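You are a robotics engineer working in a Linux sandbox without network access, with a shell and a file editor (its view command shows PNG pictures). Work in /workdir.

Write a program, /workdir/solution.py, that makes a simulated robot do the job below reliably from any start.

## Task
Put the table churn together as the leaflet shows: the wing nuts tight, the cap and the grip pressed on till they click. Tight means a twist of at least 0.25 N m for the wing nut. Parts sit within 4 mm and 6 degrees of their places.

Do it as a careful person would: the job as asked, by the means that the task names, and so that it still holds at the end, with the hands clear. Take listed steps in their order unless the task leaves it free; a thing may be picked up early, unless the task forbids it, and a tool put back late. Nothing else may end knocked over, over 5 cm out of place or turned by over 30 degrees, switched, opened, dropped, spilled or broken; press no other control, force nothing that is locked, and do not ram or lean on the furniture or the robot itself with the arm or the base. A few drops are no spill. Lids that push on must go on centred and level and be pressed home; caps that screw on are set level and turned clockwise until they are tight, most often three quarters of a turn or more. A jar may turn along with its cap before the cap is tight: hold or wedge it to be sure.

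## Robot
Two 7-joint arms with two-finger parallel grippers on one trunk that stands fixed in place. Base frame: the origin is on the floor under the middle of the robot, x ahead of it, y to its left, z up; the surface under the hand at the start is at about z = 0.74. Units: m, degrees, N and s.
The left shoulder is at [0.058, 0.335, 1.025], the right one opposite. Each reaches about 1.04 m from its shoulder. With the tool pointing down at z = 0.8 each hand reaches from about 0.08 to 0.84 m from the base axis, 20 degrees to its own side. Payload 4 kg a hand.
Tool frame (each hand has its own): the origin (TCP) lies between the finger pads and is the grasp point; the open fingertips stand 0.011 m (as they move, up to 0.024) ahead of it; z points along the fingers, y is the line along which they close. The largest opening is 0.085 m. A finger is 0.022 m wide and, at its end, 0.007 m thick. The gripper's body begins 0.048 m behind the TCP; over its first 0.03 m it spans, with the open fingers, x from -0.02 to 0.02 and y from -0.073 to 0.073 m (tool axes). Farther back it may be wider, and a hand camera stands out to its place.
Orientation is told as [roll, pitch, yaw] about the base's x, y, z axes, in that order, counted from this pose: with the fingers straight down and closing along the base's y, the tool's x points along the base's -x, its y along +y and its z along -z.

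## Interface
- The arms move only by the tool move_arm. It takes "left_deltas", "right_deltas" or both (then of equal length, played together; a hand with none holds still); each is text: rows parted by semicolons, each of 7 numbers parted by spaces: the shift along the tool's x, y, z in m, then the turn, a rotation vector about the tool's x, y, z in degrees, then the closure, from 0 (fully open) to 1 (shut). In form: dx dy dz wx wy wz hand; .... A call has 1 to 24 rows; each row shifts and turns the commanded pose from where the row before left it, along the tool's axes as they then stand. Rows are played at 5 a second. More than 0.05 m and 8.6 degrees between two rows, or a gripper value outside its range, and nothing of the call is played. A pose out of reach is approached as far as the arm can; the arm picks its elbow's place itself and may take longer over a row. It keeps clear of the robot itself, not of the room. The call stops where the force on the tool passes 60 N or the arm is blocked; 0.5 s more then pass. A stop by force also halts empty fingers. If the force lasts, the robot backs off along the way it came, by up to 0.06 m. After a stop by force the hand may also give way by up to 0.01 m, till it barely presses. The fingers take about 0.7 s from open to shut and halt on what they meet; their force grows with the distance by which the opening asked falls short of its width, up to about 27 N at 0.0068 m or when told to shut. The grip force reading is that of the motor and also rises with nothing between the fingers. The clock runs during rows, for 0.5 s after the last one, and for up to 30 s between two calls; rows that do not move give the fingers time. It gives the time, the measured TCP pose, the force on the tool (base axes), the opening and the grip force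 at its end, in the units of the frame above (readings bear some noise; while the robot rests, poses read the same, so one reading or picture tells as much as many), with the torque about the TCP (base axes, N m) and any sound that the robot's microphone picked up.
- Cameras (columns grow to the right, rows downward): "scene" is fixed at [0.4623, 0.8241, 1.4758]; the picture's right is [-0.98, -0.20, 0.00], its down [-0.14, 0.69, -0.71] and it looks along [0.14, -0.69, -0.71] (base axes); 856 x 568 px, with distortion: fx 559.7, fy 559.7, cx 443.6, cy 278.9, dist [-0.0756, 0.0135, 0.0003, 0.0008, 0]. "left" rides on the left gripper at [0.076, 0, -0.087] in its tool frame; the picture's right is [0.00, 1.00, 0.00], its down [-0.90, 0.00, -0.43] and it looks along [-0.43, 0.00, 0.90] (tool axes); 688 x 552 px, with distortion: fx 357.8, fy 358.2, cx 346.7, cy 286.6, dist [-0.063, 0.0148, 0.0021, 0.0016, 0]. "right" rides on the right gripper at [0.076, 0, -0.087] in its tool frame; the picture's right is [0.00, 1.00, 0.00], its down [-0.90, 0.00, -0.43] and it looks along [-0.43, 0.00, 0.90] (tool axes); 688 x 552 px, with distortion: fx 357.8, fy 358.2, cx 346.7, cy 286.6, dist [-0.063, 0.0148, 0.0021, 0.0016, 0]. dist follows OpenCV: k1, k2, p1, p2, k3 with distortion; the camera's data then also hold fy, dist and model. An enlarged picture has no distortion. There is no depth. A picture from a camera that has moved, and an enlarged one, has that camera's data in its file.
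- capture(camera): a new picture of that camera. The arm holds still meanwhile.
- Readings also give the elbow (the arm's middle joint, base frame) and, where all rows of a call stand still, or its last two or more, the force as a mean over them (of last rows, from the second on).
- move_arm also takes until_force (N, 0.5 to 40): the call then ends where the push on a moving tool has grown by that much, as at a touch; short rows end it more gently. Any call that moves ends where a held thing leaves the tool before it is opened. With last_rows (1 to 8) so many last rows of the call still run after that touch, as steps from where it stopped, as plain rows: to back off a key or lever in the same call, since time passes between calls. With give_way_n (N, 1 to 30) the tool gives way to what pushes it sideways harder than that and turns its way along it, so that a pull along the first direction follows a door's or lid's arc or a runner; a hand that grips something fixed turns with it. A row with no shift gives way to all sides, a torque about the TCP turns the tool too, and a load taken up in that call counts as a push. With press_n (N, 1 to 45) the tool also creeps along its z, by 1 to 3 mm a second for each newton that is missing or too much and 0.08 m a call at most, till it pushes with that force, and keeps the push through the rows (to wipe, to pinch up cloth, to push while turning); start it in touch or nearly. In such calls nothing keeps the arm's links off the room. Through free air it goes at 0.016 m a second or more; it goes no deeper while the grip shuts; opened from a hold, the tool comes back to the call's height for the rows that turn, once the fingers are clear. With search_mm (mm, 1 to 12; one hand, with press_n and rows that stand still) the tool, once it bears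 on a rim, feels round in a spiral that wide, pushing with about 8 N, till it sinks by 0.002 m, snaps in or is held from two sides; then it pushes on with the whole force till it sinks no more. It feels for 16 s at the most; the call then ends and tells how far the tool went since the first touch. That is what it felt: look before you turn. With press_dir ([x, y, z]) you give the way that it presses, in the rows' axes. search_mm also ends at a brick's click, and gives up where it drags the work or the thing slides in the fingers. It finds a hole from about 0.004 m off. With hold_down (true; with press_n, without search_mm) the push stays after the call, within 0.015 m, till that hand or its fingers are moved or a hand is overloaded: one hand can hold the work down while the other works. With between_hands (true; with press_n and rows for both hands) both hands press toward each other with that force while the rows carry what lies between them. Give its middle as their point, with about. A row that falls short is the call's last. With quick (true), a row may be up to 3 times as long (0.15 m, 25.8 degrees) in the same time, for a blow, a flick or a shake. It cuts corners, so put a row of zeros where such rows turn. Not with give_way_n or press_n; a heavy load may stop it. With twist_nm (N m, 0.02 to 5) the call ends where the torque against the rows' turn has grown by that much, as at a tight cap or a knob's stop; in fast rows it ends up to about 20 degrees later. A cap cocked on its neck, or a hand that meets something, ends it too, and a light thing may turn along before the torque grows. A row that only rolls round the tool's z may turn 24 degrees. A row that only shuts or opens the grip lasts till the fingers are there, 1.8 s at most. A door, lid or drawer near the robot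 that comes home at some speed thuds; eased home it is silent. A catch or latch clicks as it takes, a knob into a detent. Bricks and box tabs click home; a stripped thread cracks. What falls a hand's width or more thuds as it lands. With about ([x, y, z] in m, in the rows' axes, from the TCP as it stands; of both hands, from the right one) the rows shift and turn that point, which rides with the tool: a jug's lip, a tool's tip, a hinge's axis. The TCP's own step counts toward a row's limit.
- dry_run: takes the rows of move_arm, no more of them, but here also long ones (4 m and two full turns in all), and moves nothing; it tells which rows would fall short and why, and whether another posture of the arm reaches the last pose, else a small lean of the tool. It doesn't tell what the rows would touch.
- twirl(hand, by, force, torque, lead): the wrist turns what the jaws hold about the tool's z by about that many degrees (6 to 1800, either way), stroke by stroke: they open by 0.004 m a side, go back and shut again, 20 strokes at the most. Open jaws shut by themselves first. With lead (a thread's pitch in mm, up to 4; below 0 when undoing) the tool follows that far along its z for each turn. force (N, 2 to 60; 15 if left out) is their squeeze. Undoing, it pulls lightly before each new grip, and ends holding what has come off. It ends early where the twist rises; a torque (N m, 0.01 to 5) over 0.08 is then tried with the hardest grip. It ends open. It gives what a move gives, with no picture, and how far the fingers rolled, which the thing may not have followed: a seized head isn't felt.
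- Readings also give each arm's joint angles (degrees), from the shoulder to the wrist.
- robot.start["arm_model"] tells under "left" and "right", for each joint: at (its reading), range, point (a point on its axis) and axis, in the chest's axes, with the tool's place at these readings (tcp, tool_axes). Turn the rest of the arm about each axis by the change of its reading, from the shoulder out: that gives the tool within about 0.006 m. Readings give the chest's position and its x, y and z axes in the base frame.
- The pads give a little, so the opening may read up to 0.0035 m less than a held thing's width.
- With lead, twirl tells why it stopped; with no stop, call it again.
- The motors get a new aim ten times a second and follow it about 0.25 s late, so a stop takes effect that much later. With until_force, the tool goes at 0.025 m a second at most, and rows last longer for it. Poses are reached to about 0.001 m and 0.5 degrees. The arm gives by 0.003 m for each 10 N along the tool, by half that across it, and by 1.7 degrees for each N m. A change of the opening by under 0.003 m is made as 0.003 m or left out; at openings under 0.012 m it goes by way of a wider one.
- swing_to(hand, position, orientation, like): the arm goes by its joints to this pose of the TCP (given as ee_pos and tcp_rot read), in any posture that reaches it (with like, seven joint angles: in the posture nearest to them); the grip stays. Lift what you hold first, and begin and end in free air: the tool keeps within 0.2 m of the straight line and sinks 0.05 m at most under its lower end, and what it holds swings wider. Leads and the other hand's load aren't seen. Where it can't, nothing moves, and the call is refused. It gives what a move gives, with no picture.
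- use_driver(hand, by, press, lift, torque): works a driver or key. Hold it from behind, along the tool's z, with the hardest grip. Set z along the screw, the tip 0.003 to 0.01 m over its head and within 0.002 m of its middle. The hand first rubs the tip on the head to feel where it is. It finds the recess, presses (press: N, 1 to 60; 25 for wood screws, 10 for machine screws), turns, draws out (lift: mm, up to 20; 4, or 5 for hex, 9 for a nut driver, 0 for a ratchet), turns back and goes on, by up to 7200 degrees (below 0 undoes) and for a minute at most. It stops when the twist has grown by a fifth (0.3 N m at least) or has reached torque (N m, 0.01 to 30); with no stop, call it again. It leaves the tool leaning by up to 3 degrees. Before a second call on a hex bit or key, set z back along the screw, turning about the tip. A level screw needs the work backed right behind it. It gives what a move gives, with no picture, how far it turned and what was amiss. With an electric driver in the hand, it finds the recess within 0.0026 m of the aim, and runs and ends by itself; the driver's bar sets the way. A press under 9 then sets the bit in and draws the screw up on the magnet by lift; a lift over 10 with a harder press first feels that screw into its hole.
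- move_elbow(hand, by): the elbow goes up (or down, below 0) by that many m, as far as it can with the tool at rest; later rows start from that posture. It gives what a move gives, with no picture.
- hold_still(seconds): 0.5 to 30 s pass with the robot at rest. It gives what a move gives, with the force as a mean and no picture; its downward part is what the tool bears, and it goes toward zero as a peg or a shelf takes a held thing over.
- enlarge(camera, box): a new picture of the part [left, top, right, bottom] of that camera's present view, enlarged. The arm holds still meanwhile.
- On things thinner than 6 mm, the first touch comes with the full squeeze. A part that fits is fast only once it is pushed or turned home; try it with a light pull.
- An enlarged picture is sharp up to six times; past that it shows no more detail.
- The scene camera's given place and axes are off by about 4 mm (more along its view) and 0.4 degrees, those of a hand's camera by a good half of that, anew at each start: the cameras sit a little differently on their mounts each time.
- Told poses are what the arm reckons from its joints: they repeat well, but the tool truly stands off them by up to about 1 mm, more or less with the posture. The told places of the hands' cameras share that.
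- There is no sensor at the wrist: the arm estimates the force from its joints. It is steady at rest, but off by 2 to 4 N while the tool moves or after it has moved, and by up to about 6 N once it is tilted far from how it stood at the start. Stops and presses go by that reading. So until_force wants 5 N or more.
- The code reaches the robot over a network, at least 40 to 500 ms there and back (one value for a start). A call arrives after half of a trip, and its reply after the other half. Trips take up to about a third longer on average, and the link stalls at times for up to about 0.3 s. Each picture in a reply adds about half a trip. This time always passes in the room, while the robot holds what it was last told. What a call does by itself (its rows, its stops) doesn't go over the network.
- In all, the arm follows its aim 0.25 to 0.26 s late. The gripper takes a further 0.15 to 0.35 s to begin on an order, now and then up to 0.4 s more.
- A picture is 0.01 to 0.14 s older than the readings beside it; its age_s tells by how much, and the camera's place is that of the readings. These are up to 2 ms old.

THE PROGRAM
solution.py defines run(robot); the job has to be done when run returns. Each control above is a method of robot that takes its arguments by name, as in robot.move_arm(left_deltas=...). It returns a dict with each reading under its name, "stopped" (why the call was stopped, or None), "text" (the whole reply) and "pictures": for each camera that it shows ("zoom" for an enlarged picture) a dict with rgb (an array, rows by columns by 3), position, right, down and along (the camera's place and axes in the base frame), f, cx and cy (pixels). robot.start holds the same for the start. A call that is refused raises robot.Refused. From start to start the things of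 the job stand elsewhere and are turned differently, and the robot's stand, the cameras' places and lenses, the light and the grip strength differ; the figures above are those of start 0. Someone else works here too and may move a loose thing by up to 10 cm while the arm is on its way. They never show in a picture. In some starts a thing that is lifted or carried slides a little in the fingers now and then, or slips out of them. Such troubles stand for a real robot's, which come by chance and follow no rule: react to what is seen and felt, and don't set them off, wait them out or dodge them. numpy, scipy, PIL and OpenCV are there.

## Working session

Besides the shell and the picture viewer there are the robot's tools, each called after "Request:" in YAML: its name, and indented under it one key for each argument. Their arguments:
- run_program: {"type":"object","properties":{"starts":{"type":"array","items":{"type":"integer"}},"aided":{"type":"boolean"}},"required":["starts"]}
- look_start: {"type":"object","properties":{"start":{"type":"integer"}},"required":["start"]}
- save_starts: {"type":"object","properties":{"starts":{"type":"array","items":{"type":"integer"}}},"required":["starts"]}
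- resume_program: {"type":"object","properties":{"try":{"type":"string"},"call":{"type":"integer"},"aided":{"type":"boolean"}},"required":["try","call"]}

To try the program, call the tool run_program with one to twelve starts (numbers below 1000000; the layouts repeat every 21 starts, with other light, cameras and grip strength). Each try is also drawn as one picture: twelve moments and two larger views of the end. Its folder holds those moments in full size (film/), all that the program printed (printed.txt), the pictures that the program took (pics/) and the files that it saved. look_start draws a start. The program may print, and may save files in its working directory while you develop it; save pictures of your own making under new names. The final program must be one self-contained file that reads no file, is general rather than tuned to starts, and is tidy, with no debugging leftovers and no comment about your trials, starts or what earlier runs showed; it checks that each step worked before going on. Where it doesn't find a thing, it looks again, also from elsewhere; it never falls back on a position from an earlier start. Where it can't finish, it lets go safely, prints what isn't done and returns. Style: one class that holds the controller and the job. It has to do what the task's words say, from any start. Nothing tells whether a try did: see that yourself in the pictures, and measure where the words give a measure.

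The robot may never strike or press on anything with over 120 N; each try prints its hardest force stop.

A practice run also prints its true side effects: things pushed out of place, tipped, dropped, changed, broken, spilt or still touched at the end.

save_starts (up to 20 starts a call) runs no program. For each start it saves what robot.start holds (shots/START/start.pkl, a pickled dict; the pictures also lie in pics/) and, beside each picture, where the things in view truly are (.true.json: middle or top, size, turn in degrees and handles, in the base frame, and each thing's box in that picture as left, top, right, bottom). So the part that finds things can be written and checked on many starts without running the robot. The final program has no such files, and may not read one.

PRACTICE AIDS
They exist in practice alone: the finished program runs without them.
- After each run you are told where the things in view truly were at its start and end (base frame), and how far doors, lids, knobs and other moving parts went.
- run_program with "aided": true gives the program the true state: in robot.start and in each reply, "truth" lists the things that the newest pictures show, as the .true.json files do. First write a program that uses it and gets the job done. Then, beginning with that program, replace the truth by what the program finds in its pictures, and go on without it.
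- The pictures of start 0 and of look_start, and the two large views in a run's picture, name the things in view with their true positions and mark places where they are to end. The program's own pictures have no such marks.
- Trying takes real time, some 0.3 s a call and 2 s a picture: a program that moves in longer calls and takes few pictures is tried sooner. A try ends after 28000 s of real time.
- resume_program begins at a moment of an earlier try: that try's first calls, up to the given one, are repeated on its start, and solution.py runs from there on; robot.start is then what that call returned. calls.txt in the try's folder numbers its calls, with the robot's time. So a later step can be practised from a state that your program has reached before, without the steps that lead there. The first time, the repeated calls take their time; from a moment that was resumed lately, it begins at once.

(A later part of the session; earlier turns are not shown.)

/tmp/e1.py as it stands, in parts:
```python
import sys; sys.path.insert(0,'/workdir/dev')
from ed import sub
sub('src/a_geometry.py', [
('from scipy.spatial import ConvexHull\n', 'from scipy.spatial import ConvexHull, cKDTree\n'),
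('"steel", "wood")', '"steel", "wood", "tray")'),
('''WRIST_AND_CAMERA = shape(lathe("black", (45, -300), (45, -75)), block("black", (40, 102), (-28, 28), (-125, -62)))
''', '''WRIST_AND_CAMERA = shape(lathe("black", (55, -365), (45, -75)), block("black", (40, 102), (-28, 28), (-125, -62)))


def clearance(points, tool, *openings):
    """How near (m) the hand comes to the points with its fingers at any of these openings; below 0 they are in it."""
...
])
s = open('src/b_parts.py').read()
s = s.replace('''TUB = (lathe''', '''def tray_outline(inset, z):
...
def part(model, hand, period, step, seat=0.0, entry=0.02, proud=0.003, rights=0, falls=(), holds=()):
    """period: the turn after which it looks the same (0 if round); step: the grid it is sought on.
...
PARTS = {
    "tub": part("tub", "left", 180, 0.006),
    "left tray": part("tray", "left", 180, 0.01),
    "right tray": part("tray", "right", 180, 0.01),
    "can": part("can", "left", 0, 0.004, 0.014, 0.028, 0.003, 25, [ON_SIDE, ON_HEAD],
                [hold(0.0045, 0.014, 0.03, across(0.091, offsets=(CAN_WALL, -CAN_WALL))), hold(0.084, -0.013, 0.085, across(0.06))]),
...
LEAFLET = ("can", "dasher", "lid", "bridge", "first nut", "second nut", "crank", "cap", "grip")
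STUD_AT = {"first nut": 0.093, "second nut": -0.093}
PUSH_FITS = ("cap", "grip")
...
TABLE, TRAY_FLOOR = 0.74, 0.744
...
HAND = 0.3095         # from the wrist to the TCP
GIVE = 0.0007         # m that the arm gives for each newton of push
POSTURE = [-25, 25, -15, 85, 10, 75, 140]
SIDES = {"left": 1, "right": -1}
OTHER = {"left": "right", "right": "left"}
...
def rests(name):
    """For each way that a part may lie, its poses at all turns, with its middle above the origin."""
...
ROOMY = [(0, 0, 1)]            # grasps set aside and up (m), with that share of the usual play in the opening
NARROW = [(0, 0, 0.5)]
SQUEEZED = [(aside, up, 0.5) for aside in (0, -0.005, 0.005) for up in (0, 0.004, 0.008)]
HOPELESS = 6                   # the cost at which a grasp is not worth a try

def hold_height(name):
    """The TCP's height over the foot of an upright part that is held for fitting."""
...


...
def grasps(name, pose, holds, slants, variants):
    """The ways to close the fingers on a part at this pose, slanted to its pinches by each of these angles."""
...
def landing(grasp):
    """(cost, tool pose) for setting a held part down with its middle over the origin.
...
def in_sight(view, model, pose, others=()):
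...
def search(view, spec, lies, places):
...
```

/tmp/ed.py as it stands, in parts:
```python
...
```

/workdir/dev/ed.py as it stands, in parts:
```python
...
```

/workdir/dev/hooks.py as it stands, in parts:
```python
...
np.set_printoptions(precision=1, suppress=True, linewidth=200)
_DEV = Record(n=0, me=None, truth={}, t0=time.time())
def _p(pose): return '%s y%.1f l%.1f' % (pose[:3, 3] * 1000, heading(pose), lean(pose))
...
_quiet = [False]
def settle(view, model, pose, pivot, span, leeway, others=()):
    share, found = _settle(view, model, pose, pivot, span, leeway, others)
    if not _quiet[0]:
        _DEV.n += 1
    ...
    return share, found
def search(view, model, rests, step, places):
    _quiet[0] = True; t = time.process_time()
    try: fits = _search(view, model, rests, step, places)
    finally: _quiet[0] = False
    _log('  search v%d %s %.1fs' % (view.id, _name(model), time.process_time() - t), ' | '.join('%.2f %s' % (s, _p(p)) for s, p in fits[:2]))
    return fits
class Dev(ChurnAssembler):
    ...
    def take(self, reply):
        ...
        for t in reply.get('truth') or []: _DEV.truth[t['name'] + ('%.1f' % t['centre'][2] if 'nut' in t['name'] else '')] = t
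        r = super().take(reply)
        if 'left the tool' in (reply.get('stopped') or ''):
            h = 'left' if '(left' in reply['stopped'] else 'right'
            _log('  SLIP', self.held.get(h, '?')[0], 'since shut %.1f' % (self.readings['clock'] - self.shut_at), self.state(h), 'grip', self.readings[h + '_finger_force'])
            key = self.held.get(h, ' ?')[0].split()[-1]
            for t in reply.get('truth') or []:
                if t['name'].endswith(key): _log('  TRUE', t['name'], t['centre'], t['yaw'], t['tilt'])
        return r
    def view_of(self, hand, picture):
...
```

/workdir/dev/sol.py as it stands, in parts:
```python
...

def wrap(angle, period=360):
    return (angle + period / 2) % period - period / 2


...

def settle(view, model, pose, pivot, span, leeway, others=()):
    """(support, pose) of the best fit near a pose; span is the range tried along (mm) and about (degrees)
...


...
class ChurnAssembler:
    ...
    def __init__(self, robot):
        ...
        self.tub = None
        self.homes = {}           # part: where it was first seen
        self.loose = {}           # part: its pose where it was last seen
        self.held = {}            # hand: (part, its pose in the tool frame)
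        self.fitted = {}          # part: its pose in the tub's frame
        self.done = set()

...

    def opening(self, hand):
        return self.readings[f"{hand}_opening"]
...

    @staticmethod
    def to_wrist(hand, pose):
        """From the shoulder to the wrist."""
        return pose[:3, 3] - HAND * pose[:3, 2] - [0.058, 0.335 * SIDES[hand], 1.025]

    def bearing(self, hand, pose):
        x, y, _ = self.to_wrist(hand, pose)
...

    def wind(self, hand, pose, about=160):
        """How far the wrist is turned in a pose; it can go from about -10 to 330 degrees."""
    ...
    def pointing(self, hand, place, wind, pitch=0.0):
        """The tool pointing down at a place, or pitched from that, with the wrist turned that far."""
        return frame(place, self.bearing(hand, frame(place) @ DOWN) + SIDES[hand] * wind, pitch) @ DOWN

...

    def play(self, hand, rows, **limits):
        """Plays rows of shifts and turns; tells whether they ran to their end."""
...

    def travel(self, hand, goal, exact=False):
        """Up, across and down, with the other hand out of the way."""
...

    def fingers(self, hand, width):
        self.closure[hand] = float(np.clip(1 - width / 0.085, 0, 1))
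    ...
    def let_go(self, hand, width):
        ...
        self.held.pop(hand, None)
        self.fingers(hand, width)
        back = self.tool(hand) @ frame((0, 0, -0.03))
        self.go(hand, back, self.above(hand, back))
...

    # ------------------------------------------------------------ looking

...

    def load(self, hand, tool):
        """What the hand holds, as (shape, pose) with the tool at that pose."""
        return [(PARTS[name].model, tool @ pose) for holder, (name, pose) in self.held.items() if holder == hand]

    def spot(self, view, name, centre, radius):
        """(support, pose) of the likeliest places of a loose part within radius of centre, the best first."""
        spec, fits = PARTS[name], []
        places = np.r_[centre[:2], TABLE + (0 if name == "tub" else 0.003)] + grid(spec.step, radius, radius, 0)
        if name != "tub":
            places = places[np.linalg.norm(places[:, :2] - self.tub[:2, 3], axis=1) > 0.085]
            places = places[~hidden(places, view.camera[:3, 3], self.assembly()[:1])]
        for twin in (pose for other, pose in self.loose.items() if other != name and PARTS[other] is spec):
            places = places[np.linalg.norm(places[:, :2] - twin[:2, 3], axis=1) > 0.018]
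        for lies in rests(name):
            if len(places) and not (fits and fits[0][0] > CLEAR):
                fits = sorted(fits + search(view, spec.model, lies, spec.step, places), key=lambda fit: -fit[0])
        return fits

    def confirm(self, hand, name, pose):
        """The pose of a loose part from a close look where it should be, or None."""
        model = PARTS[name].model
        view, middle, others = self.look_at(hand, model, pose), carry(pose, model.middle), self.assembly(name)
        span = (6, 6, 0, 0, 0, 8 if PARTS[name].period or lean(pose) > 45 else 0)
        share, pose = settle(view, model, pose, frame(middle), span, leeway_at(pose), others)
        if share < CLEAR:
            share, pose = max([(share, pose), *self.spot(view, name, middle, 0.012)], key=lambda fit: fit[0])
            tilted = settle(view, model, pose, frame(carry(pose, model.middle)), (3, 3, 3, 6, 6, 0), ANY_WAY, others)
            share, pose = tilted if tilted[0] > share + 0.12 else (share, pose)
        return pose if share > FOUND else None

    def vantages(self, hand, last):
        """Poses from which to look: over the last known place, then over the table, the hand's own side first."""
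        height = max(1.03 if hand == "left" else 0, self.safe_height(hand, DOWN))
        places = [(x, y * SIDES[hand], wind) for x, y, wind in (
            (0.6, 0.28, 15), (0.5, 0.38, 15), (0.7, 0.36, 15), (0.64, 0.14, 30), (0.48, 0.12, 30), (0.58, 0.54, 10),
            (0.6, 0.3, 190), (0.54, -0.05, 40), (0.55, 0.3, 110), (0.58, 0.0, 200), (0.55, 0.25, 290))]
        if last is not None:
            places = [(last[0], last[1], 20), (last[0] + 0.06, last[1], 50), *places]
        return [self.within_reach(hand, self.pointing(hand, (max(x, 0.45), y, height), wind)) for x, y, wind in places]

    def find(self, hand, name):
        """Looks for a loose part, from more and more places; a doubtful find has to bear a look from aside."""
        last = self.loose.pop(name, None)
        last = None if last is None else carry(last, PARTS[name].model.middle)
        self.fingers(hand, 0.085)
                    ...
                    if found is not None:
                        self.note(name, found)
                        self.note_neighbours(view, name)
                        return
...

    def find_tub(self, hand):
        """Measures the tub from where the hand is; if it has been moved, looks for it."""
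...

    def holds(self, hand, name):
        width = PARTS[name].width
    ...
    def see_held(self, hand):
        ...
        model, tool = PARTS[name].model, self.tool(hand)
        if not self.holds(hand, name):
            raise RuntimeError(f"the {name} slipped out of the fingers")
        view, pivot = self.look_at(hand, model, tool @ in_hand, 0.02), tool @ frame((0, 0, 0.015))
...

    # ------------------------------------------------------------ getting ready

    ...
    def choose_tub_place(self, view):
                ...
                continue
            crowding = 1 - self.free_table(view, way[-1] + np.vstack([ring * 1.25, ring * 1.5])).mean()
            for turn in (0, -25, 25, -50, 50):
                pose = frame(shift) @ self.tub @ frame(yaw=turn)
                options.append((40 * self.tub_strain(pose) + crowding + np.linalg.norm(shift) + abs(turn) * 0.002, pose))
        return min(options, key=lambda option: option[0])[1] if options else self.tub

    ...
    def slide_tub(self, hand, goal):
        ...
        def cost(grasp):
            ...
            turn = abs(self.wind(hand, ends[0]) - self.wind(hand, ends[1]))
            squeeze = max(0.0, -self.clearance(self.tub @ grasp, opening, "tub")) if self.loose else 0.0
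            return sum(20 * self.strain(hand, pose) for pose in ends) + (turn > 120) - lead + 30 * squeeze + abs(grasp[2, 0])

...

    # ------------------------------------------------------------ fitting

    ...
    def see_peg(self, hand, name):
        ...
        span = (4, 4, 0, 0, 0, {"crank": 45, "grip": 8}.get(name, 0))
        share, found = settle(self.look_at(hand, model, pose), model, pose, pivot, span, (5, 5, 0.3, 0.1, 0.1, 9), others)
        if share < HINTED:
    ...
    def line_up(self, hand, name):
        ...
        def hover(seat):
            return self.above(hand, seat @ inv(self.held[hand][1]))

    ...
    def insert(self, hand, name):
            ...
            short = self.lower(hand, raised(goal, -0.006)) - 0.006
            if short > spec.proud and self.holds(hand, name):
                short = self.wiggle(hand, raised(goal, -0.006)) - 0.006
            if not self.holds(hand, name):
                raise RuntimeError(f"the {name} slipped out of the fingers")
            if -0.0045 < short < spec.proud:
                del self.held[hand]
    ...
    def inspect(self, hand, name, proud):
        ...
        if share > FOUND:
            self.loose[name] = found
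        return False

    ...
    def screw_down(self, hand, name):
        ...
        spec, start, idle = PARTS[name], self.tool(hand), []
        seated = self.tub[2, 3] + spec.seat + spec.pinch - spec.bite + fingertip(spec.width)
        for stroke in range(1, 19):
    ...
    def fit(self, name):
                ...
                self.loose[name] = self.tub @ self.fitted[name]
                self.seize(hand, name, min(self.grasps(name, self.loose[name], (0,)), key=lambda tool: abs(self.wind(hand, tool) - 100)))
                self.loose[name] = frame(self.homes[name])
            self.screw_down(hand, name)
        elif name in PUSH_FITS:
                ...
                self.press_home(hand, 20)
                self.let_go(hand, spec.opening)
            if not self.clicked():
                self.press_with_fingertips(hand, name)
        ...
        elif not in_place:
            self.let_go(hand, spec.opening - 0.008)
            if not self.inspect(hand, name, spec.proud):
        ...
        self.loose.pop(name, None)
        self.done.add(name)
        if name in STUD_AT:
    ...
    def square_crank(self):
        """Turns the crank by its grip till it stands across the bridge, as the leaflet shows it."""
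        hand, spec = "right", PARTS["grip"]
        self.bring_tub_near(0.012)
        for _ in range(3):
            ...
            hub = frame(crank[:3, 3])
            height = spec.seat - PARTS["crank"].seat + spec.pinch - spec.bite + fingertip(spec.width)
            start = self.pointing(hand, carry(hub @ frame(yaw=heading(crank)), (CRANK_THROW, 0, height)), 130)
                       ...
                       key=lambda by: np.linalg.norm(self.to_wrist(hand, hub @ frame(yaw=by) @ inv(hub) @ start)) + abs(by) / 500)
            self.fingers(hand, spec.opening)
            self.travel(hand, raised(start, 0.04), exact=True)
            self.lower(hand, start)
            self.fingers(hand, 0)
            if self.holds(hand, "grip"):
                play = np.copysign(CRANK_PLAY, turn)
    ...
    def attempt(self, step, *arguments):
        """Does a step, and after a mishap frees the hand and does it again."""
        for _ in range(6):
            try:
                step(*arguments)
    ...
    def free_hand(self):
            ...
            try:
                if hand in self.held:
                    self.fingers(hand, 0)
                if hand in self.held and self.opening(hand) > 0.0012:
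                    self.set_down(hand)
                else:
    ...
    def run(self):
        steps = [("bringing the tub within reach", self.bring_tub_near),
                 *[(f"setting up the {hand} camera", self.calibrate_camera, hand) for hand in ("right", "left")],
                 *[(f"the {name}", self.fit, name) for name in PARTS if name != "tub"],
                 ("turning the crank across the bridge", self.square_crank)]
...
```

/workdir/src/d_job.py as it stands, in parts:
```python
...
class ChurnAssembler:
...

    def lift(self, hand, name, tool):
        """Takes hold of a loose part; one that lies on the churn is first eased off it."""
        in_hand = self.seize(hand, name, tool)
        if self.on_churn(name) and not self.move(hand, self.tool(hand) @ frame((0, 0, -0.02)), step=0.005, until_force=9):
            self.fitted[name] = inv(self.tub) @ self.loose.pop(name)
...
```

```bash
cd /workdir; python3 - <<'EOF'
s=open('/tmp/e1.py').read()
s=s.replace("""'"steel", "wood", "tray")'),
(""","""'"steel", "wood", "tray")'),
])
sub('src/b_parts.py', [
(""",1)
open('/tmp/e1.py','w').write(s)
EOF
python3 /tmp/e1.py && cat > /tmp/e2.py <<'EOF'
import sys; sys.path.insert(0,'/workdir/dev')
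from ed import sub
P='src/d_job.py'
def between(s, a, b, new):
    i, j = s.index(a), s.index(b)
    assert i < j, (a, b)
    return s[:i] + new + s[j:]
s = open(P).read()
s = between(s, '        self.homes = {}', '        self.fitted = {}', '''        self.last = {}            # thing: where its middle was last known to be
        self.loose = {}           # thing: its pose, while that is known
        self.handled = set()      # parts that have been in the fingers, and may lie any way since
        self.missed = []          # tool poses at which a grasp or a landing failed
        self.held = {}            # hand: the grasp with which it holds a part
''')
s = between(s, '    def bearing(', '    def wind(', '''    @staticmethod
    def bearing(hand, pose):
        x, y, _ = pose[:3, 3] - SHOULDERS[hand]
        return np.degrees(np.arctan2(y, x))

''')
s = s.replace('''pose[:3, 3] - HAND * pose[:3, 2] - [0.058, 0.335 * SIDES[hand], 1.025]''', '''pose[:3, 3] - HAND * pose[:3, 2] - SHOULDERS[hand]''')
s = s.replace('self.bearing(hand, frame(place) @ DOWN)', 'self.bearing(hand, frame(place))')
s = between(s, '    def play(', '    def go(', '''    def deltas(self, hand, rows):
        return {f"{hand}_deltas": "; ".join(" ".join(f"{value:.5f}" for value in (*row, self.closure[hand])) for row in rows)}

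    def play(self, hand, rows, **limits):
        """Plays rows of shifts and turns; tells whether they ran to their end."""
        return not any(self.take(self.robot.move_arm(**self.deltas(hand, rows[k:k + 24]), **limits))["stopped"]
                       for k in range(0, len(rows), 24))

    def rows_to(self, hand, goals, step, turn):
        """Rows that go straight from goal to goal, turning the way that the wrist allows."""
        def terms(pose, about):
            roll, pitch, yaw = Rotation.from_matrix((pose @ DOWN)[:3, :3]).as_euler("xyz", degrees=True)
            wound = self.bearing(hand, pose) + SIDES[hand] * self.wind(hand, pose, about)
            return np.r_[pose[:3, 3], wound + wrap(yaw - wound), pitch, roll]

        pose, rows = self.tool(hand), []
        start = terms(pose, np.clip(170 - self.joints(hand)[6], 120, 200) if pose[2, 2] < -0.9 else 160)
        for goal in goals:
            end = terms(goal, 160)
            count = int(np.ceil(max(np.linalg.norm(end[:3] - start[:3]) / step, np.abs(end[3:] - start[3:]).sum() / turn, 1)))
            for between in np.linspace(start, end, count + 1)[1:]:
                following = self.within_reach(hand, frame(between[:3], *between[3:]) @ DOWN)
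                change, pose = inv(pose) @ following, following
                rows.append(np.r_[change[:3, 3], Rotation.from_matrix(change[:3, :3]).as_rotvec(degrees=True)])
            rows.append(np.zeros(6))
            start = end
        return rows

    def move(self, hand, *goals, step=0.035, **limits):
        return self.play(hand, self.rows_to(hand, goals, step, 8), **limits)

''')
s = s.replace('''    def opening(self, hand):''', '''    def joints(self, hand):
        return np.array(self.readings[f"{hand}_joint angles"])

    def opening(self, hand):''')
s = between(s, '    def travel(', '    def fingers(', '''    def route(self, hand, goal):
        """The way up and across to over the goal; a tilted tool is set upright while the wrist turns far."""
        start = self.tool(hand)
        turns_far = abs(self.wind(hand, start) - self.wind(hand, goal)) > 25
        stops = [start, *[frame(pose[:3, 3], heading(pose)) @ DOWN for pose in (start, goal) if turns_far and pose[2, 2] > -0.9], goal]
        height = max(self.safe_height(hand, pose) for pose in stops)
        return [raised(pose, max(0.0, height - pose[2, 3])) for pose in stops[start[2, 3] > height - 0.002:]]

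    def travel(self, hand, goal, exact=False):
        """Up, across and, feeling its way, down, with the other hand out of the way."""
        if self.working == OTHER[hand]:
            self.park(OTHER[hand])
        self.working = hand
        over = self.above(hand, goal)
        self.go(hand, *self.route(hand, goal), over)
        if over[2, 3] > goal[2, 3] + 0.002 and not self.move(hand, goal, step=0.005, until_force=15):
            self.missed.append(goal)
            raise RuntimeError(f"the {hand} hand met something on its way down")
        if exact:
            self.go(hand, goal, exact=True)

    def can_travel(self, hand, goal):
        rows = [row for row in self.rows_to(hand, [*self.route(hand, goal), goal], 0.3, 50) if np.abs(row).max() > 1e-4]
        return not rows or "short" not in self.robot.dry_run(**self.deltas(hand, rows[:24]))["text"]

    def feasible(self, hand, options):
        """The cheapest of the options (each with a cost and a tool pose) that the arm can get to, or None."""
        refused = []
        for option in sorted(options, key=lambda option: option.cost):
            if option.cost > HOPELESS or len(refused) > 12:
                break
            if not any(alike(option.tool, tool, 0.02, 8) for tool in refused):
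                if self.can_travel(hand, option.tool):
                    return option
                refused.append(option.tool)
        return None

    def park(self, hand):
        self.travel(hand, self.pointing(hand, (0.47, 0.47 * SIDES[hand], 1.03), 20))
        self.working = None

    def straighten(self, hand):
        """Swings an arm whose shoulder or wrist has turned over back into its usual posture."""
        joints = self.joints(hand)
        if min(joints[[1, 5]]) < 0 or np.abs(joints[[0, 2, 4]]).max() > 100:
            self.move(hand, raised(self.tool(hand), max(0.0, 1.1 - self.tool(hand)[2, 3])))
            self.take(self.robot.swing_to(hand=hand, position=[0.47, 0.47 * SIDES[hand], 1.1],
                                          orientation=[0, 0, 38 * SIDES[hand]], like=POSTURE))

    def lower(self, hand, goal, force=7):
        """Goes gently to the goal or till something is met twice; tells how far short of the goal it ended."""
        way, left = (goal - self.tool(hand))[:3, 3], np.inf
        for _ in range(4):
            arrived = self.move(hand, goal, step=0.005, until_force=force)
            before, left = left, (goal - self.tool(hand))[:3, 3] @ way / max(np.linalg.norm(way), 1e-6)
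            if arrived or before - left < 0.001:
                break
        return left

''')
s = s.replace('''        self.fingers(hand, width)
        back =''', '''        self.fingers(hand, width)
        back =''')
s = between(s, '    def clearance(', '    # ------------------------------------------------------------ looking', '''    def obstacles(self, spared):
        """Points on all that is known to stand about, but for the spared part."""
        things = self.assembly(spared) + [(PARTS[name].model, pose) for name, pose in self.loose.items() if name != spared]
        return np.vstack([np.zeros((0, 3)), *[carry(pose, model.points[::2]) for model, pose in things]])

    def effort(self, hand, tool, grasp, obstacles):
        """What speaks against opening and closing the fingers of a grasp at this tool pose; under 1 it is fine."""
        wrist = carry(tool, WRIST_AND_CAMERA.points)
        room = min(clearance(obstacles, tool, grasp.hold.width, grasp.opening), wrist[:, 2].min() - TABLE - 0.008)
        toward_leaflet = max(0.0, (wrist @ [1, 0, -0.6]).max() + 0.6 * TABLE - 0.7)
        return (100 * self.strain(hand, tool) + 10 * self.strain(hand, raised(tool, 0.15)) + self.wind(hand, tool) / 1500
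                + crowding(room, 0.008) + 5 * toward_leaflet + 2 * sum(alike(tool, other, 0.007, 20) for other in self.missed))

''')
s = between(s, '    def load(', '    def find_tub(', '''    def load(self, hand, tool):
        """What the hand holds, as (shape, pose) with the tool at that pose."""
        return [(PARTS[grasp.name].model, tool @ grasp.in_hand) for holder, grasp in self.held.items() if holder == hand]

    def spot(self, view, name, centre, radius):
        """(support, pose) of the likeliest places of a loose thing within radius of centre, the best first."""
        spec, fits = PARTS[name], []
        places = np.r_[centre[:2], TABLE + (0.003 if name in LEAFLET else 0)] + grid(spec.step, radius, radius, 0)
        if name != "tub":
            places = places[np.linalg.norm((places - SHOULDERS[spec.hand])[:, :2], axis=1) < 0.82]
            places = places[np.linalg.norm(places[:, :2] - self.tub[:2, 3], axis=1) > 0.085]
            places = places[~hidden(places, view.camera[:3, 3], self.assembly()[:1])]
        for twin in (pose for other, pose in self.loose.items() if other != name and PARTS[other] is spec):
            places = places[np.linalg.norm(places[:, :2] - twin[:2, 3], axis=1) > 0.018]
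        for lies in rests(name):
            if len(places) and not (fits and fits[0][0] > CLEAR):
                fits = sorted(fits + search(view, spec, lies, places), key=first, reverse=True)
        return fits

    def confirm(self, hand, name, pose):
        """(support, pose) of a loose part from a close look where it should be."""
        spec = PARTS[name]
        span = (6, 6, 0, 0, 0, 8 if spec.period or lean(pose) > 45 else 0)
        return settle([self.look_at(hand, spec.model, pose)], spec.model, pose, frame(carry(pose, spec.model.middle)),
                      span, LEVEL, self.assembly(name))

    def study(self, hand, name, guess):
        """(support, pose) of a part that may lie any way, from close looks from three sides."""
        model, others, views = PARTS[name].model, self.assembly(name), []
        x, y, _ = carry(guess, model.middle)
        for wind in (10, 100, 200):
            pose = self.pointing(hand, (max(x, 0.45), y, self.safe_height(hand, DOWN)), wind) @ frame((0.05, 0, 0))
            self.travel(hand, self.within_reach(hand, pose))
            views.append(self.look_at(hand, model, guess, 0.03))
        views = [view for view in views if in_sight(view, model, guess, others) > 0.7] or views
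        return make_out(views, name, (x, y, lowest(model, guess)), others)

    def vantages(self, hand, last):
        """Poses from which to look: over the last known place, then over the table, the hand's own side first."""
        height = max(1.03 if hand == "left" else 0, self.safe_height(hand, DOWN))
        places = [(x, y * SIDES[hand], wind) for x, y, wind in (
            (0.58, 0.28, 15), (0.47, 0.38, 15), (0.7, 0.36, 15), (0.64, 0.14, 30), (0.48, 0.12, 30), (0.56, 0.54, 10),
            (0.56, 0.3, 190), (0.54, -0.05, 40), (0.55, 0.3, 110), (0.58, 0.0, 200), (0.55, 0.25, 290))]
        if last is not None:
            places = [(last[0] - 0.03, last[1], 20), (last[0] - 0.03, last[1], 110), *places]
        return [self.within_reach(hand, self.pointing(hand, (max(x, 0.45), y, height), wind)) for x, y, wind in places]

    def find(self, hand, name):
        """Looks for a loose part from more and more places, and studies what is not plainly it."""
        model, last, dismissed = PARTS[name].model, self.last.get(name), []
        self.loose.pop(name, None)
        self.straighten(hand)
        self.fingers(hand, 0.085)
        for vantage in self.vantages(hand, last):
            self.travel(hand, vantage)
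            view = self.look(hand)
            fits = [] if last is None else self.spot(view, name, last, 0.02)
            if not fits or fits[0][0] < CLEAR:
                fits = sorted(fits + self.spot(view, name, vantage[:3, 3], 0.26), key=first, reverse=True)
            for hint, guess in fits[:3]:
                middle = carry(guess, model.middle)
                if hint < HINTED or any(hint < other + 0.1 and np.linalg.norm(middle - place) < 0.015 for other, place in dismissed):
                    continue
                plain = hint > CLEAR and lean(guess) < 0.5 and name not in self.handled
                share, found = self.confirm(hand, name, guess) if plain else (0.0, None)
                if share < CLEAR:
                    share, found = self.study(hand, name, guess)
                if share > FOUND:
                    self.note(name, found)
                    self.note_neighbours(view, name)
                    return
                dismissed.append((hint, middle))
        raise RuntimeError(f"the {name} is nowhere to be seen")

    def note(self, name, pose):
        self.loose[name], self.last[name] = pose, carry(pose, PARTS[name].model.middle)

    def note_neighbours(self, view, name):
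        """Notes where the tray and the other loose parts around this one lie."""
        for other, spec in PARTS.items():
            if spec.hand != PARTS[name].hand or other in ("tub", name, *self.fitted):
                continue
            fits, least = [], FOUND
            if other in self.loose:
                fits = self.spot(view, other, self.last[other], 0.01)
                least = HINTED if in_sight(view, spec.model, self.loose[other], self.assembly()) == 1 else CLEAR
            if not fits or fits[0][0] < FOUND:
                fits = [fit for fit in self.spot(view, other, self.last[name], 0.22) if fit[0] > least]
            if fits:
                self.note(other, fits[0][1])

''')
s = between(s, '    def holds(', '    # ------------------------------------------------------------ getting ready', '''    def pinches(self, hand, hold):
        return max(0.0012, hold.width - 0.005) < self.opening(hand) < hold.width + 0.002

    def check_held(self, hand):
        if not self.pinches(hand, self.held[hand].hold):
            raise RuntimeError(f"the {self.held[hand].name} slipped out of the fingers")

    def see_held(self, hand):
        """Measures how the held part sits in the fingers, in which it can slide and swing."""
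        self.check_held(hand)
        grasp, tool = self.held[hand], self.tool(hand)
        spec, expected = PARTS[grasp.name], tool @ grasp.in_hand
        view, pivot = self.look_at(hand, spec.model, expected, 0.02), tool @ frame((0, 0, 0.015))
        leeway = {"can": (5, 1.5, 5, 2, 4, 2), "dasher": (5, 0.5, 5, 0.5, 4, 9)}.get(grasp.name, (5, 0.5, 5, 0.5, 4, 2))
        spin = 45 if grasp.name == "dasher" else 10 if spec.period else 0
        share, pose = 0.0, expected
        for span in ((4, 0, 4, 0, 4, 0), (6, 0, 12, 0, 3, spin), (10, 0, 14, 0, 24, 0)):
            if share < CLEAR:
                wider = settle([view], spec.model, expected, pivot, span, leeway)
                share, pose = wider if wider[0] > share + 0.04 else (share, pose)
        if share < HINTED:
            raise RuntimeError(f"the {grasp.name} does not sit in the fingers as it should")
        grasp.in_hand = inv(tool) @ pose

''')
s = s.replace('''            squeeze = max(0.0, -self.clearance(self.tub @ grasp, opening, "tub")) if self.loose else 0.0
''', '''            squeeze = max(0.0, -clearance(self.obstacles("tub"), self.tub @ grasp, opening))
''')
s = between(s, '    @staticmethod\n    def grasps(', '    # ------------------------------------------------------------ fitting', '''    def seize(self, hand, grasp):
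        """Closes the fingers on a loose part, after a last look at it."""
        name = grasp.name
        back = frame((0, 0, carry(grasp.in_hand, PARTS[name].model.points)[:, 2].min() - fingertip(grasp.hold.width) - 0.02))
        before = self.loose.pop(name)
        self.fingers(hand, 0.085 if name == "can" else grasp.opening + 0.015)
        self.missed.append(grasp.tool)
        self.travel(hand, grasp.tool @ back)
        share, pose = self.confirm(hand, name, before)
        if share < (HINTED + FOUND) / 2:
            raise RuntimeError(f"the {name} is no longer where it was")
        self.handled.add(name)
        tool = pose @ inv(before) @ grasp.tool
        self.closure[hand] = 1 - grasp.opening / 0.085
        self.go(hand, tool @ back, exact=True)
        short = self.lower(hand, tool)
        if short > 0.005:
            raise RuntimeError(f"the fingers met something over the {name}")
        self.fingers(hand, 0)
        if not self.pinches(hand, grasp.hold):
            raise RuntimeError(f"the fingers missed the {name}")
        self.missed.pop()
        grasp.in_hand = frame((0, 0, max(0.0, short - 0.001))) @ grasp.in_hand

    def lift(self, hand, grasp):
        """Takes hold of a loose part; one that lies on the churn is first eased off it."""
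        pose, on_churn = self.loose[grasp.name], self.on_churn(grasp.name)
        self.seize(hand, grasp)
        if on_churn and not self.move(hand, self.tool(hand) @ frame((0, 0, -0.02)), step=0.005, until_force=9):
            self.fitted[grasp.name] = inv(self.tub) @ pose
            raise RuntimeError(f"the {grasp.name} does not come off the churn")
        self.held[hand] = grasp

    def on_churn(self, name):
        pose = self.loose.get(name)
        return pose is not None and apart(pose, self.tub) < (0.11 if pose[2, 3] > TABLE + 0.1 else 0.04)

    def grasp_to_fit(self, hand, name):
        """The best grasp with which an upright part can go straight onto its place, or None."""
        pose, obstacles, options = self.loose[name], self.obstacles(name), []
        seats = self.seats(name)
        for slants in [(0,)] + ([] if name in (*STUD_AT, *PUSH_FITS) else [(-15, 15), (-30, 30)]):
            if lean(pose) < 45 and min([grasp.cost for grasp in options], default=1) >= 1:
                found = list(grasps(name, pose, PARTS[name].holds[:1], slants, ROOMY + NARROW))
                at_seat = [min(self.seat_cost(hand, name, seat, grasp.in_hand) for seat in seats) for grasp in found]
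                for grasp, cost in zip(found, at_seat):
                    grasp.cost += self.effort(hand, grasp.tool, grasp, obstacles) + 2 * abs(grasp.in_hand[0, 2]) + cost - min(at_seat)
                options += found
        return self.feasible(hand, options)

    def grasp_to_shift(self, hand, name):
        """The best grasp with which a part can be stood up or moved to a free place, or None."""
        obstacles, options = self.obstacles(name), []
        slants = range(0, 360, 10 if lean(self.loose[name]) > 45 else 20)
        for variants in (ROOMY, SQUEEZED):
            if min([grasp.cost for grasp in options], default=2) >= 2:
                for grasp in grasps(name, self.loose[name], PARTS[name].holds, slants, variants):
                    grasp.cost += self.effort(hand, grasp.tool, grasp, obstacles) + landing(grasp)[0] + (1 + grasp.tool[2, 2])
                    options.append(grasp)
        return self.feasible(hand, options)

    def pick_up(self, hand, name):
        """Takes a part so that it can go straight onto its place; one that is toppled, hemmed in or far off is shifted first."""
        for shifts_left in range(4, -1, -1):
            if not self.on_churn(name):
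                self.find(hand, name)
            direct = self.grasp_to_fit(hand, name)
            shift = self.grasp_to_shift(hand, name) if shifts_left and (direct is None or direct.cost > 1.5) else None
            if direct is not None and (shift is None or shift.cost > direct.cost - 0.5):
                return self.lift(hand, direct)
            if shift is None:
                break
            self.lift(hand, shift)
            self.set_down(hand)
        self.loose.pop(name, None)
        raise RuntimeError(f"the {name} cannot be taken as it lies")

    def stands(self, hand):
        """The tool poses, with their costs, at which the held part can be set down on its tray."""
        grasp = self.held[hand]
        model, obstacles, tilted = PARTS[grasp.name].model, self.obstacles(grasp.name), landing(grasp)[1]
        around = cKDTree(obstacles[:, :2])
        places = [place for name, place in self.last.items() if name in LEAFLET and PARTS[name].hand == hand]
        if f"{hand} tray" in self.loose:
            places = carry(self.loose[f"{hand} tray"], grid(0.03, 0.06, 0.09, 0))
        for (x, y, _), wind in product(places, range(10, 320, 20)):
            tool = frame((x, y, TRAY_FLOOR), self.bearing(hand, frame((x, y, 0))) + SIDES[hand] * wind) @ tilted
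            pose, arm = tool @ grasp.in_hand, (np.array([x, y, 0]) - SHOULDERS[hand]) * [1, 1, 0]
            outward = arm / np.linalg.norm(arm)
            room = around.query(carry(pose, model.points[::4])[:, :2])[0].min() - 0.004
            awkward = abs(outward @ tool[:3, 2] - 0.5 * np.hypot(*tool[:2, 2])) + outward @ pose[:3, 2] * (lean(pose) > 60) / 2
            far = 30 * self.strain(hand, self.pointing(hand, (x, y, TABLE + 0.2), 90))
            cost = self.effort(hand, tool, grasp, obstacles) + crowding(room, 0.03) / 2 + awkward / 2 + far
            yield Record(tool=tool, cost=min(cost, HOPELESS - 1 + cost / 100))

    def set_down(self, hand):
        """Lowers what the hand holds onto a free place till it is felt, and lets go."""
        grasp = self.held[hand]
        self.go(hand, self.above(hand, self.tool(hand)))
        for _ in range(3):
            stand = self.feasible(hand, self.stands(hand))
            if stand is None:
                raise RuntimeError(f"there is no place to set the {grasp.name} down")
            self.travel(hand, raised(stand.tool, 0.03))
            if self.lower(hand, raised(stand.tool, -0.012), 6) < 0.026:
                break
            self.missed.append(stand.tool)
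        self.last[grasp.name] = carry(self.tool(hand) @ grasp.in_hand, PARTS[grasp.name].model.middle)
        self.fitted.pop(grasp.name, None)
        self.let_go(hand, grasp.opening)

''')
s = s.replace('self.held[hand][1]', 'self.held[hand].in_hand')
s = s.replace('settle(view, model', 'settle([view], model').replace('settle(self.look_at(hand, model, pose), model', 'settle([self.look_at(hand, model, pose)], model')
open(P, 'w').write(s)
sub(P, [
('''            if short > spec.proud and self.holds(hand, name):
                short = self.wiggle(hand, raised(goal, -0.006)) - 0.006
            if not self.holds(hand, name):
                raise RuntimeError(f"the {name} slipped out of the fingers")
''', '''            self.check_held(hand)
            if short > spec.proud:
                short = self.wiggle(hand, raised(goal, -0.006)) - 0.006
                self.check_held(hand)
'''),
('''            self.loose[name] = found
        return False''', '''            self.note(name, found)
        return False'''),
('''        seated = self.tub[2, 3] + spec.seat + spec.pinch - spec.bite + fingertip(spec.width)''', '''        seated = self.tub[2, 3] + spec.seat + hold_height(name)'''),
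('''            if not self.holds(hand, name):
                break''', '''            if not self.pinches(hand, spec.holds[0]):
                break'''),
('''                self.seize(hand, name, min(self.grasps(name, self.loose[name], (0,)), key=lambda tool: abs(self.wind(hand, tool) - 100)))
                self.loose[name] = frame(self.homes[name])
''', '''                self.seize(hand, min(grasps(name, self.loose[name], spec.holds[:1], (0,), ROOMY),
                                     key=lambda grasp: abs(self.wind(hand, grasp.tool) - 100)))
'''),
('''                self.let_go(hand, spec.opening)
            if not self.clicked():''', '''                self.let_go(hand, spec.holds[0].opening)
            if not self.clicked():'''),
('self.let_go(hand, spec.opening - 0.008)', 'self.let_go(hand, spec.holds[0].opening - 0.008)'),
('''        self.loose.pop(name, None)
        self.done.add(name)''', '''        self.done.add(name)'''),
('''        hand, spec = "right", PARTS["grip"]
''', '''        hand, usual = "right", PARTS["grip"].holds[0]
'''),
('''spec.seat - PARTS["crank"].seat + spec.pinch - spec.bite + fingertip(spec.width)''', '''PARTS["grip"].seat - PARTS["crank"].seat + hold_height("grip")'''),
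('''            self.fingers(hand, spec.opening)
            self.travel(hand, raised(start''', '''            self.fingers(hand, usual.opening)
            self.travel(hand, raised(start'''),
('if self.holds(hand, "grip"):', 'if self.pinches(hand, usual):'),
('''            self.let_go(hand, spec.opening)
        raise''', '''            self.let_go(hand, usual.opening)
        raise'''),
('for _ in range(6):\n            try:', 'for _ in range(9):\n            try:'),
('''                if hand in self.held:
                    self.fingers(hand, 0)
''', '''                if hand in self.held:
                    self.fingers(hand, 0)
                    self.last[self.held[hand].name] = self.tool(hand)[:3, 3]
'''),
('''        steps = [("bringing the tub within reach", self.bring_tub_near),''', '''        steps = [*[(f"readying the {hand} arm", self.straighten, hand) for hand in SIDES],
                 ("bringing the tub within reach", self.bring_tub_near),'''),
('for name in PARTS if name != "tub"]', 'for name in LEAFLET]'),
('key=lambda option: option[0])[1] if options else self.tub', 'key=first)[1] if options else self.tub'),
('''            crowding = 1 - self.free_table''', '''            hemmed = 1 - self.free_table'''),
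('self.tub_strain(pose) + crowding + np', 'self.tub_strain(pose) + hemmed + np'),
])
sub('src/b_parts.py', [('POSTURE = ', 'SHOULDERS = {"left": np.array([0.058, 0.335, 1.025]), "right": np.array([0.058, -0.335, 1.025])}\nPOSTURE = '),
('''def hold_height(name):''', '''def crowding(room, wanted):
    """The cost of having less room (m) than is wanted, which grows fast once there is none."""
    return 0.6 * max(0.0, 1 - room / wanted) + 600 * max(0.0, -room)


def hold_height(name):''')])
sub('src/a_geometry.py', [('def wrap(', '''def alike(pose, other, distance, degrees):
    change = inv(pose) @ other
    return np.linalg.norm(change[:3, 3]) < distance and np.trace(change[:3, :3]) > 1 + 2 * np.cos(np.radians(degrees))


def wrap(''')])
EOF
python3 /tmp/e2.py; python3 dev/build.py; python3 -m pyflakes dev/sol.py 2>&1 | head; grep -n "spec\.\(opening\|width\|pinch\|bite\)\|self.holds\|homes" dev/sol.py
```

```text
python3.13: No module named pyflakes
```

```bash
cd /workdir; python3 - <<'EOF'
import sys; sys.path.insert(0,'/workdir/dev')
from ed import sub
sub('src/d_job.py', [
('''        over = self.above(hand, goal)
        self.go(hand, *self.route(hand, goal), over)
''', '''        way, over = self.route(hand, goal), self.above(hand, goal)
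        self.go(hand, *way, *([over] if way[-1][2, 3] > over[2, 3] + 0.002 else []))
'''),
('''            cost = self.effort(hand, tool, grasp, obstacles) + crowding(room, 0.03) / 2 + awkward / 2 + far
''', '''            blocked = sum(apart(tool, other) < 0.04 for other in self.missed)
            cost = self.effort(hand, tool, grasp, obstacles) + crowding(room, 0.03) / 2 + awkward / 2 + far + blocked
'''),
])
sub('dev/hooks.py', [
('''def settle(view, model, pose, pivot, span, leeway, others=()):
    share, found = _settle(view, model, pose, pivot, span, leeway, others)
''', '''def settle(views, model, pose, pivot, span, leeway, others=()):
    share, found = _settle(views, model, pose, pivot, span, leeway, others); view = views[0]
'''),
('''def search(view, model, rests, step, places):
    _quiet[0] = True; t = time.process_time()
    try: fits = _search(view, model, rests, step, places)
    finally: _quiet[0] = False
    _log(''', '''_make_out = make_out
def make_out(views, name, place, others):
    _quiet[0] = True; t = time.process_time()
    try: share, found = _make_out(views, name, place, others)
    finally: _quiet[0] = False
    _DEV.n += 1; model = PARTS[name].model
    pickle.dump(([v.id for v in views], name, place, [(_name(m), p) for m, p in others], share, found), open('m%03d.pkl' % _DEV.n, 'wb'))
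    _log('  STUDY#%d v%s %s %.2f %.0fs' % (_DEV.n, [v.id for v in views], name, share, time.process_time() - t), '' if found is None else '%s mid %s' % (_p(found), carry(found, model.middle) * 1000))
    _true(name)
    return share, found
def _true(name):
    for t in _DEV.now:
        if t['name'].endswith(name.split()[-1]) and t['centre'][2] < 0.87: _log('  TRUE', t['name'], t['centre'], t['yaw'], t['tilt'])
def search(view, spec, lies, places):
    _quiet[0] = True; t = time.process_time(); model = spec.model
    try: fits = _search(view, spec, lies, places)
    finally: _quiet[0] = False
    if fits: _log('''),
("truth={}, t0", "truth={}, now=[], t0"),
("        r = super().take(reply)\n", "        if reply.get('truth'): _DEV.now = reply['truth']\n        r = super().take(reply)\n"),
("self.held.get(h, '?')[0], 'since", "self.held[h].name if h in self.held else '?', 'since"),
('''            key = self.held.get(h, ' ?')[0].split()[-1]
            for t in reply.get('truth') or []:
                if t['name'].endswith(key): _log('  TRUE', t['name'], t['centre'], t['yaw'], t['tilt'])
''', ''),
('''    def lift(self, hand, name, tool):
        ih = inv(tool) @ self.loose[name]
        _log('  lift', name, _p(self.loose[name]), 'tool', _p(tool @ DOWN), 'wind %.0f slant %.0f effort %.2f' % (self.wind(hand, tool), np.degrees(np.arctan2(ih[0, 2], -ih[2, 2])), self.effort(hand, name, tool))); super().lift(hand, name, tool)
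''', '''    def lift(self, hand, g):
        ih, tool, name = g.in_hand, g.tool, g.name
        _log('  LIFT', name, _p(self.loose[name]), 'hold', [h is g.hold for h in PARTS[name].holds].index(True), 'tool', _p(tool @ DOWN), 'wind %.0f pitch %.0f slant %.0f open %.0f cost %.2f land %.2f' % (self.wind(hand, tool), np.degrees(np.arcsin(tool[2, 0])), np.degrees(np.arctan2(ih[0, 2], -ih[2, 2])), g.opening * 1000, g.cost, landing(g)[0])); super().lift(hand, g)
    def can_travel(self, hand, goal):
        r = super().can_travel(hand, goal)
        if not r: _log('  dry run refuses', _p(goal @ DOWN), 'wind %.0f pitch %.0f' % (self.wind(hand, goal), np.degrees(np.arcsin(goal[2, 0]))))
        return r
    def feasible(self, hand, options):
        t = time.process_time(); options = list(options); r = super().feasible(hand, options)
        _log('  options', len(options), 'best %.2f' % min([o.cost for o in options], default=99), 'took', None if r is None else '%.2f' % r.cost, 'cpu %.0f' % time.process_time()); return r
    def straighten(self, hand):
        j = self.joints(hand); super().straighten(hand)
        if np.abs(j - self.joints(hand)).max() > 5: _log('  SWING', hand, j, self.joints(hand))
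'''),
])
open('dev/drop.py','w').write('''

# ======== deliberate drops, to practise the recovery
class Drop(Dev):
    only = None; broken = False
    def pick_up(self, hand, name):
        while self.todo.get(name, 0) > 0:
            super().pick_up(hand, name)
            self.todo[name] -= 1
            top = self.above(hand, self.tool(hand)); self.go(hand, top)
            tilt = self.rng.uniform(15, 55); az = self.rng.uniform(0, 6.28)
            self.move(hand, frame(top[:3, 3] + [*self.rng.uniform(-0.025, 0.025, 2), 0], heading(top), np.clip(tilt * np.cos(az), -45, 45), np.clip(tilt * np.sin(az), -35, 35)) @ DOWN)
            self.last[name] = self.tool(hand)[:3, 3]
            _log('  DROP', name, _p(self.tool(hand) @ DOWN))
            self.held.pop(hand); self.fingers(hand, 0.085); self.play(hand, [np.zeros(6)] * 5)
            self.move(hand, frame(top[:3, 3], heading(top)) @ DOWN)
            t = self.readings['clock']
        super().pick_up(hand, name)
        _log('  RECOVERED', name)
    def screw_down(self, hand, name):
        self.fitted[name] = frame((STUD_AT[name], 0, PARTS[name].seat + 0.007), heading(self.tool(hand)) - heading(self.tub)); self.let_go(hand, 0.05)
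    def loose_only(self, name):
        hand = PARTS[name].hand; self.pick_up(hand, name); self.set_down(hand)
    def run(self):
        self.rng = np.random.default_rng(int(abs(self.readings['left_ee_pos'][0] * 1e4 + self.readings['right_ee_pos'][1] * 1e5)) + SEED)
        self.todo = dict(TODO)
        for hand in SIDES: self.attempt(self.straighten, hand)
        self.attempt(self.bring_tub_near)
        for hand in ('right', 'left'): self.attempt(self.calibrate_camera, hand)
        fitting = FITTING
        for name in LEAFLET:
            if fitting or name in TODO:
                if not self.attempt(self.fit if fitting else self.loose_only, name): _log('  FAILED', name); fitting = False
        if self.working: self.attempt(self.park, self.working)
def run(robot):
    _DEV.me = Drop(robot)
    try: _DEV.me.run()
    except Exception: traceback.print_exc(); print(traceback.format_exc())
    print('-' * 2500)
SEED, FITTING, TODO = 0, True, {name: 1 for name in LEAFLET}
''')
EOF
python3 dev/build.py dev drop; cat > dev/t8.py <<'EOF'
import sys,time; sys.path.insert(0,'/workdir/dev')
from ov import *
np.set_printoptions(precision=1,suppress=True)
class R: start={}; Refused=KeyError
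ims=[]
for run,i,name,tub in (('023_start9',67,'crank',(0.55,0)),('023_start9',67,'cap',(0.55,0)),('023_start9',67,'right tray',(0.55,0)),('023_start12',60,'second nut',(0.57,-0.04)),('023_start10',45,'can',(0.59,0.016)),('023_start10',45,'dasher',(0.59,0.016)),('023_start10',45,'left tray',(0.59,0.016)),('023_start14',124,'crank',(0.54,0.016)),('018_start3',39,'dasher',(0.54,0.016)),('023_start16',14,'left tray',(0.54,0.016)),('023_start20',40,'right tray',(0.54,0.016)),('023_start9',15,'left tray',(0.54,0.016))):
    v=load(run,i); me=ChurnAssembler(R); me.tub=frame((*tub,0.74))
    t=time.time(); fits=me.spot(v,name,v.tool[:3,3],0.26); print(run,name,'%.1fs'%(time.time()-t),[('%.2f'%s,p[:3,3]*1000,round(lean(p))) for s,p in fits[:2]])
    if not fits: continue
    s,p=fits[0]
    if 'tray' not in name:
        t=time.time(); m=carry(p,PARTS[name].model.middle); s,p=make_out([v],name,(m[0],m[1],lowest(PARTS[name].model,p)),[]); print('   study %.1fs %.2f'%(time.time()-t,s),p[:3,3]*1000,round(lean(p)))
    ims.append(overlay(v,PARTS[name].model,p,size=340))
sheet(ims,4)
EOF
python3 dev/t8.py
```

```text
023_start9 crank 1.7s [('0.74', array([ 529.8, -389.5,  756.5]), 90), ('0.62', array([ 562. , -346.3,  754. ]), 90)]
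   study 2.7s 0.73 [ 529.8 -389.6  756.1] 90
023_start9 cap 0.2s [('0.68', array([ 713.3, -441.3,  742.8]), 0), ('0.18', array([ 742.5, -647.2,  743. ]), 0)]
   study 0.3s 0.98 [ 703.6 -440.9  752.7] 90
023_start9 right tray 0.9s [('0.54', array([ 649.7, -383.8,  738.8]), 0), ('0.54', array([ 649.7, -383.8,  738.8]), 0)]
023_start12 second nut 9.1s [('0.75', array([ 635.7, -428.4,  753. ]), 89), ('0.64', array([ 638. , -429.4,  752. ]), 89)]
   study 1.1s 0.75 [ 635.5 -428.3  753.9] 89
023_start10 can 1.9s [('0.53', array([873. , 139.2, 788.1]), 89), ('0.43', array([536.7, 315.4, 788.4]), 90)]
   study 1.2s 0.60 [879.9 140.1 785.4] 89
023_start10 dasher 7.1s [('0.76', array([621.5, 296.1, 774.2]), 90), ('0.67', array([566.8, 236.9, 773.3]), 91)]
   study 6.8s 0.76 [621.5 296.1 773.6] 90
023_start10 left tray 0.8s [('0.50', array([628.4, 335.9, 738.1]), 0), ('0.34', array([642.8, 357.6, 739.3]), 0)]
023_start14 crank 4.3s [('0.48', array([ 329.5, -155. ,  757.2]), 90), ('0.44', array([ 324.2, -168.7,  763.8]), 157)]
   study 3.2s 0.53 [ 337.4 -161.4  750.8] 90
018_start3 dasher 7.5s [('0.38', array([688.2, 353.1, 774.1]), 90), ('0.37', array([622.8, 305.4, 773.2]), 89)]
   study 6.7s 0.36 [689.  350.4 776.9] 90
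023_start16 left tray 0.9s [('0.41', array([494. , 310.2, 738.2]), 0), ('0.22', array([751.6, 349.2, 739.5]), 0)]
023_start20 right tray 0.9s [('0.51', array([ 659.3, -318.8,  739.4]), 0), ('0.31', array([ 639.8, -339. ,  740.3]), 0)]
023_start9 left tray 0.9s [('0.63', array([660.1, 260.6, 738.2]), 0), ('0.37', array([635.3, 245.4, 740.4]), 0)]
```

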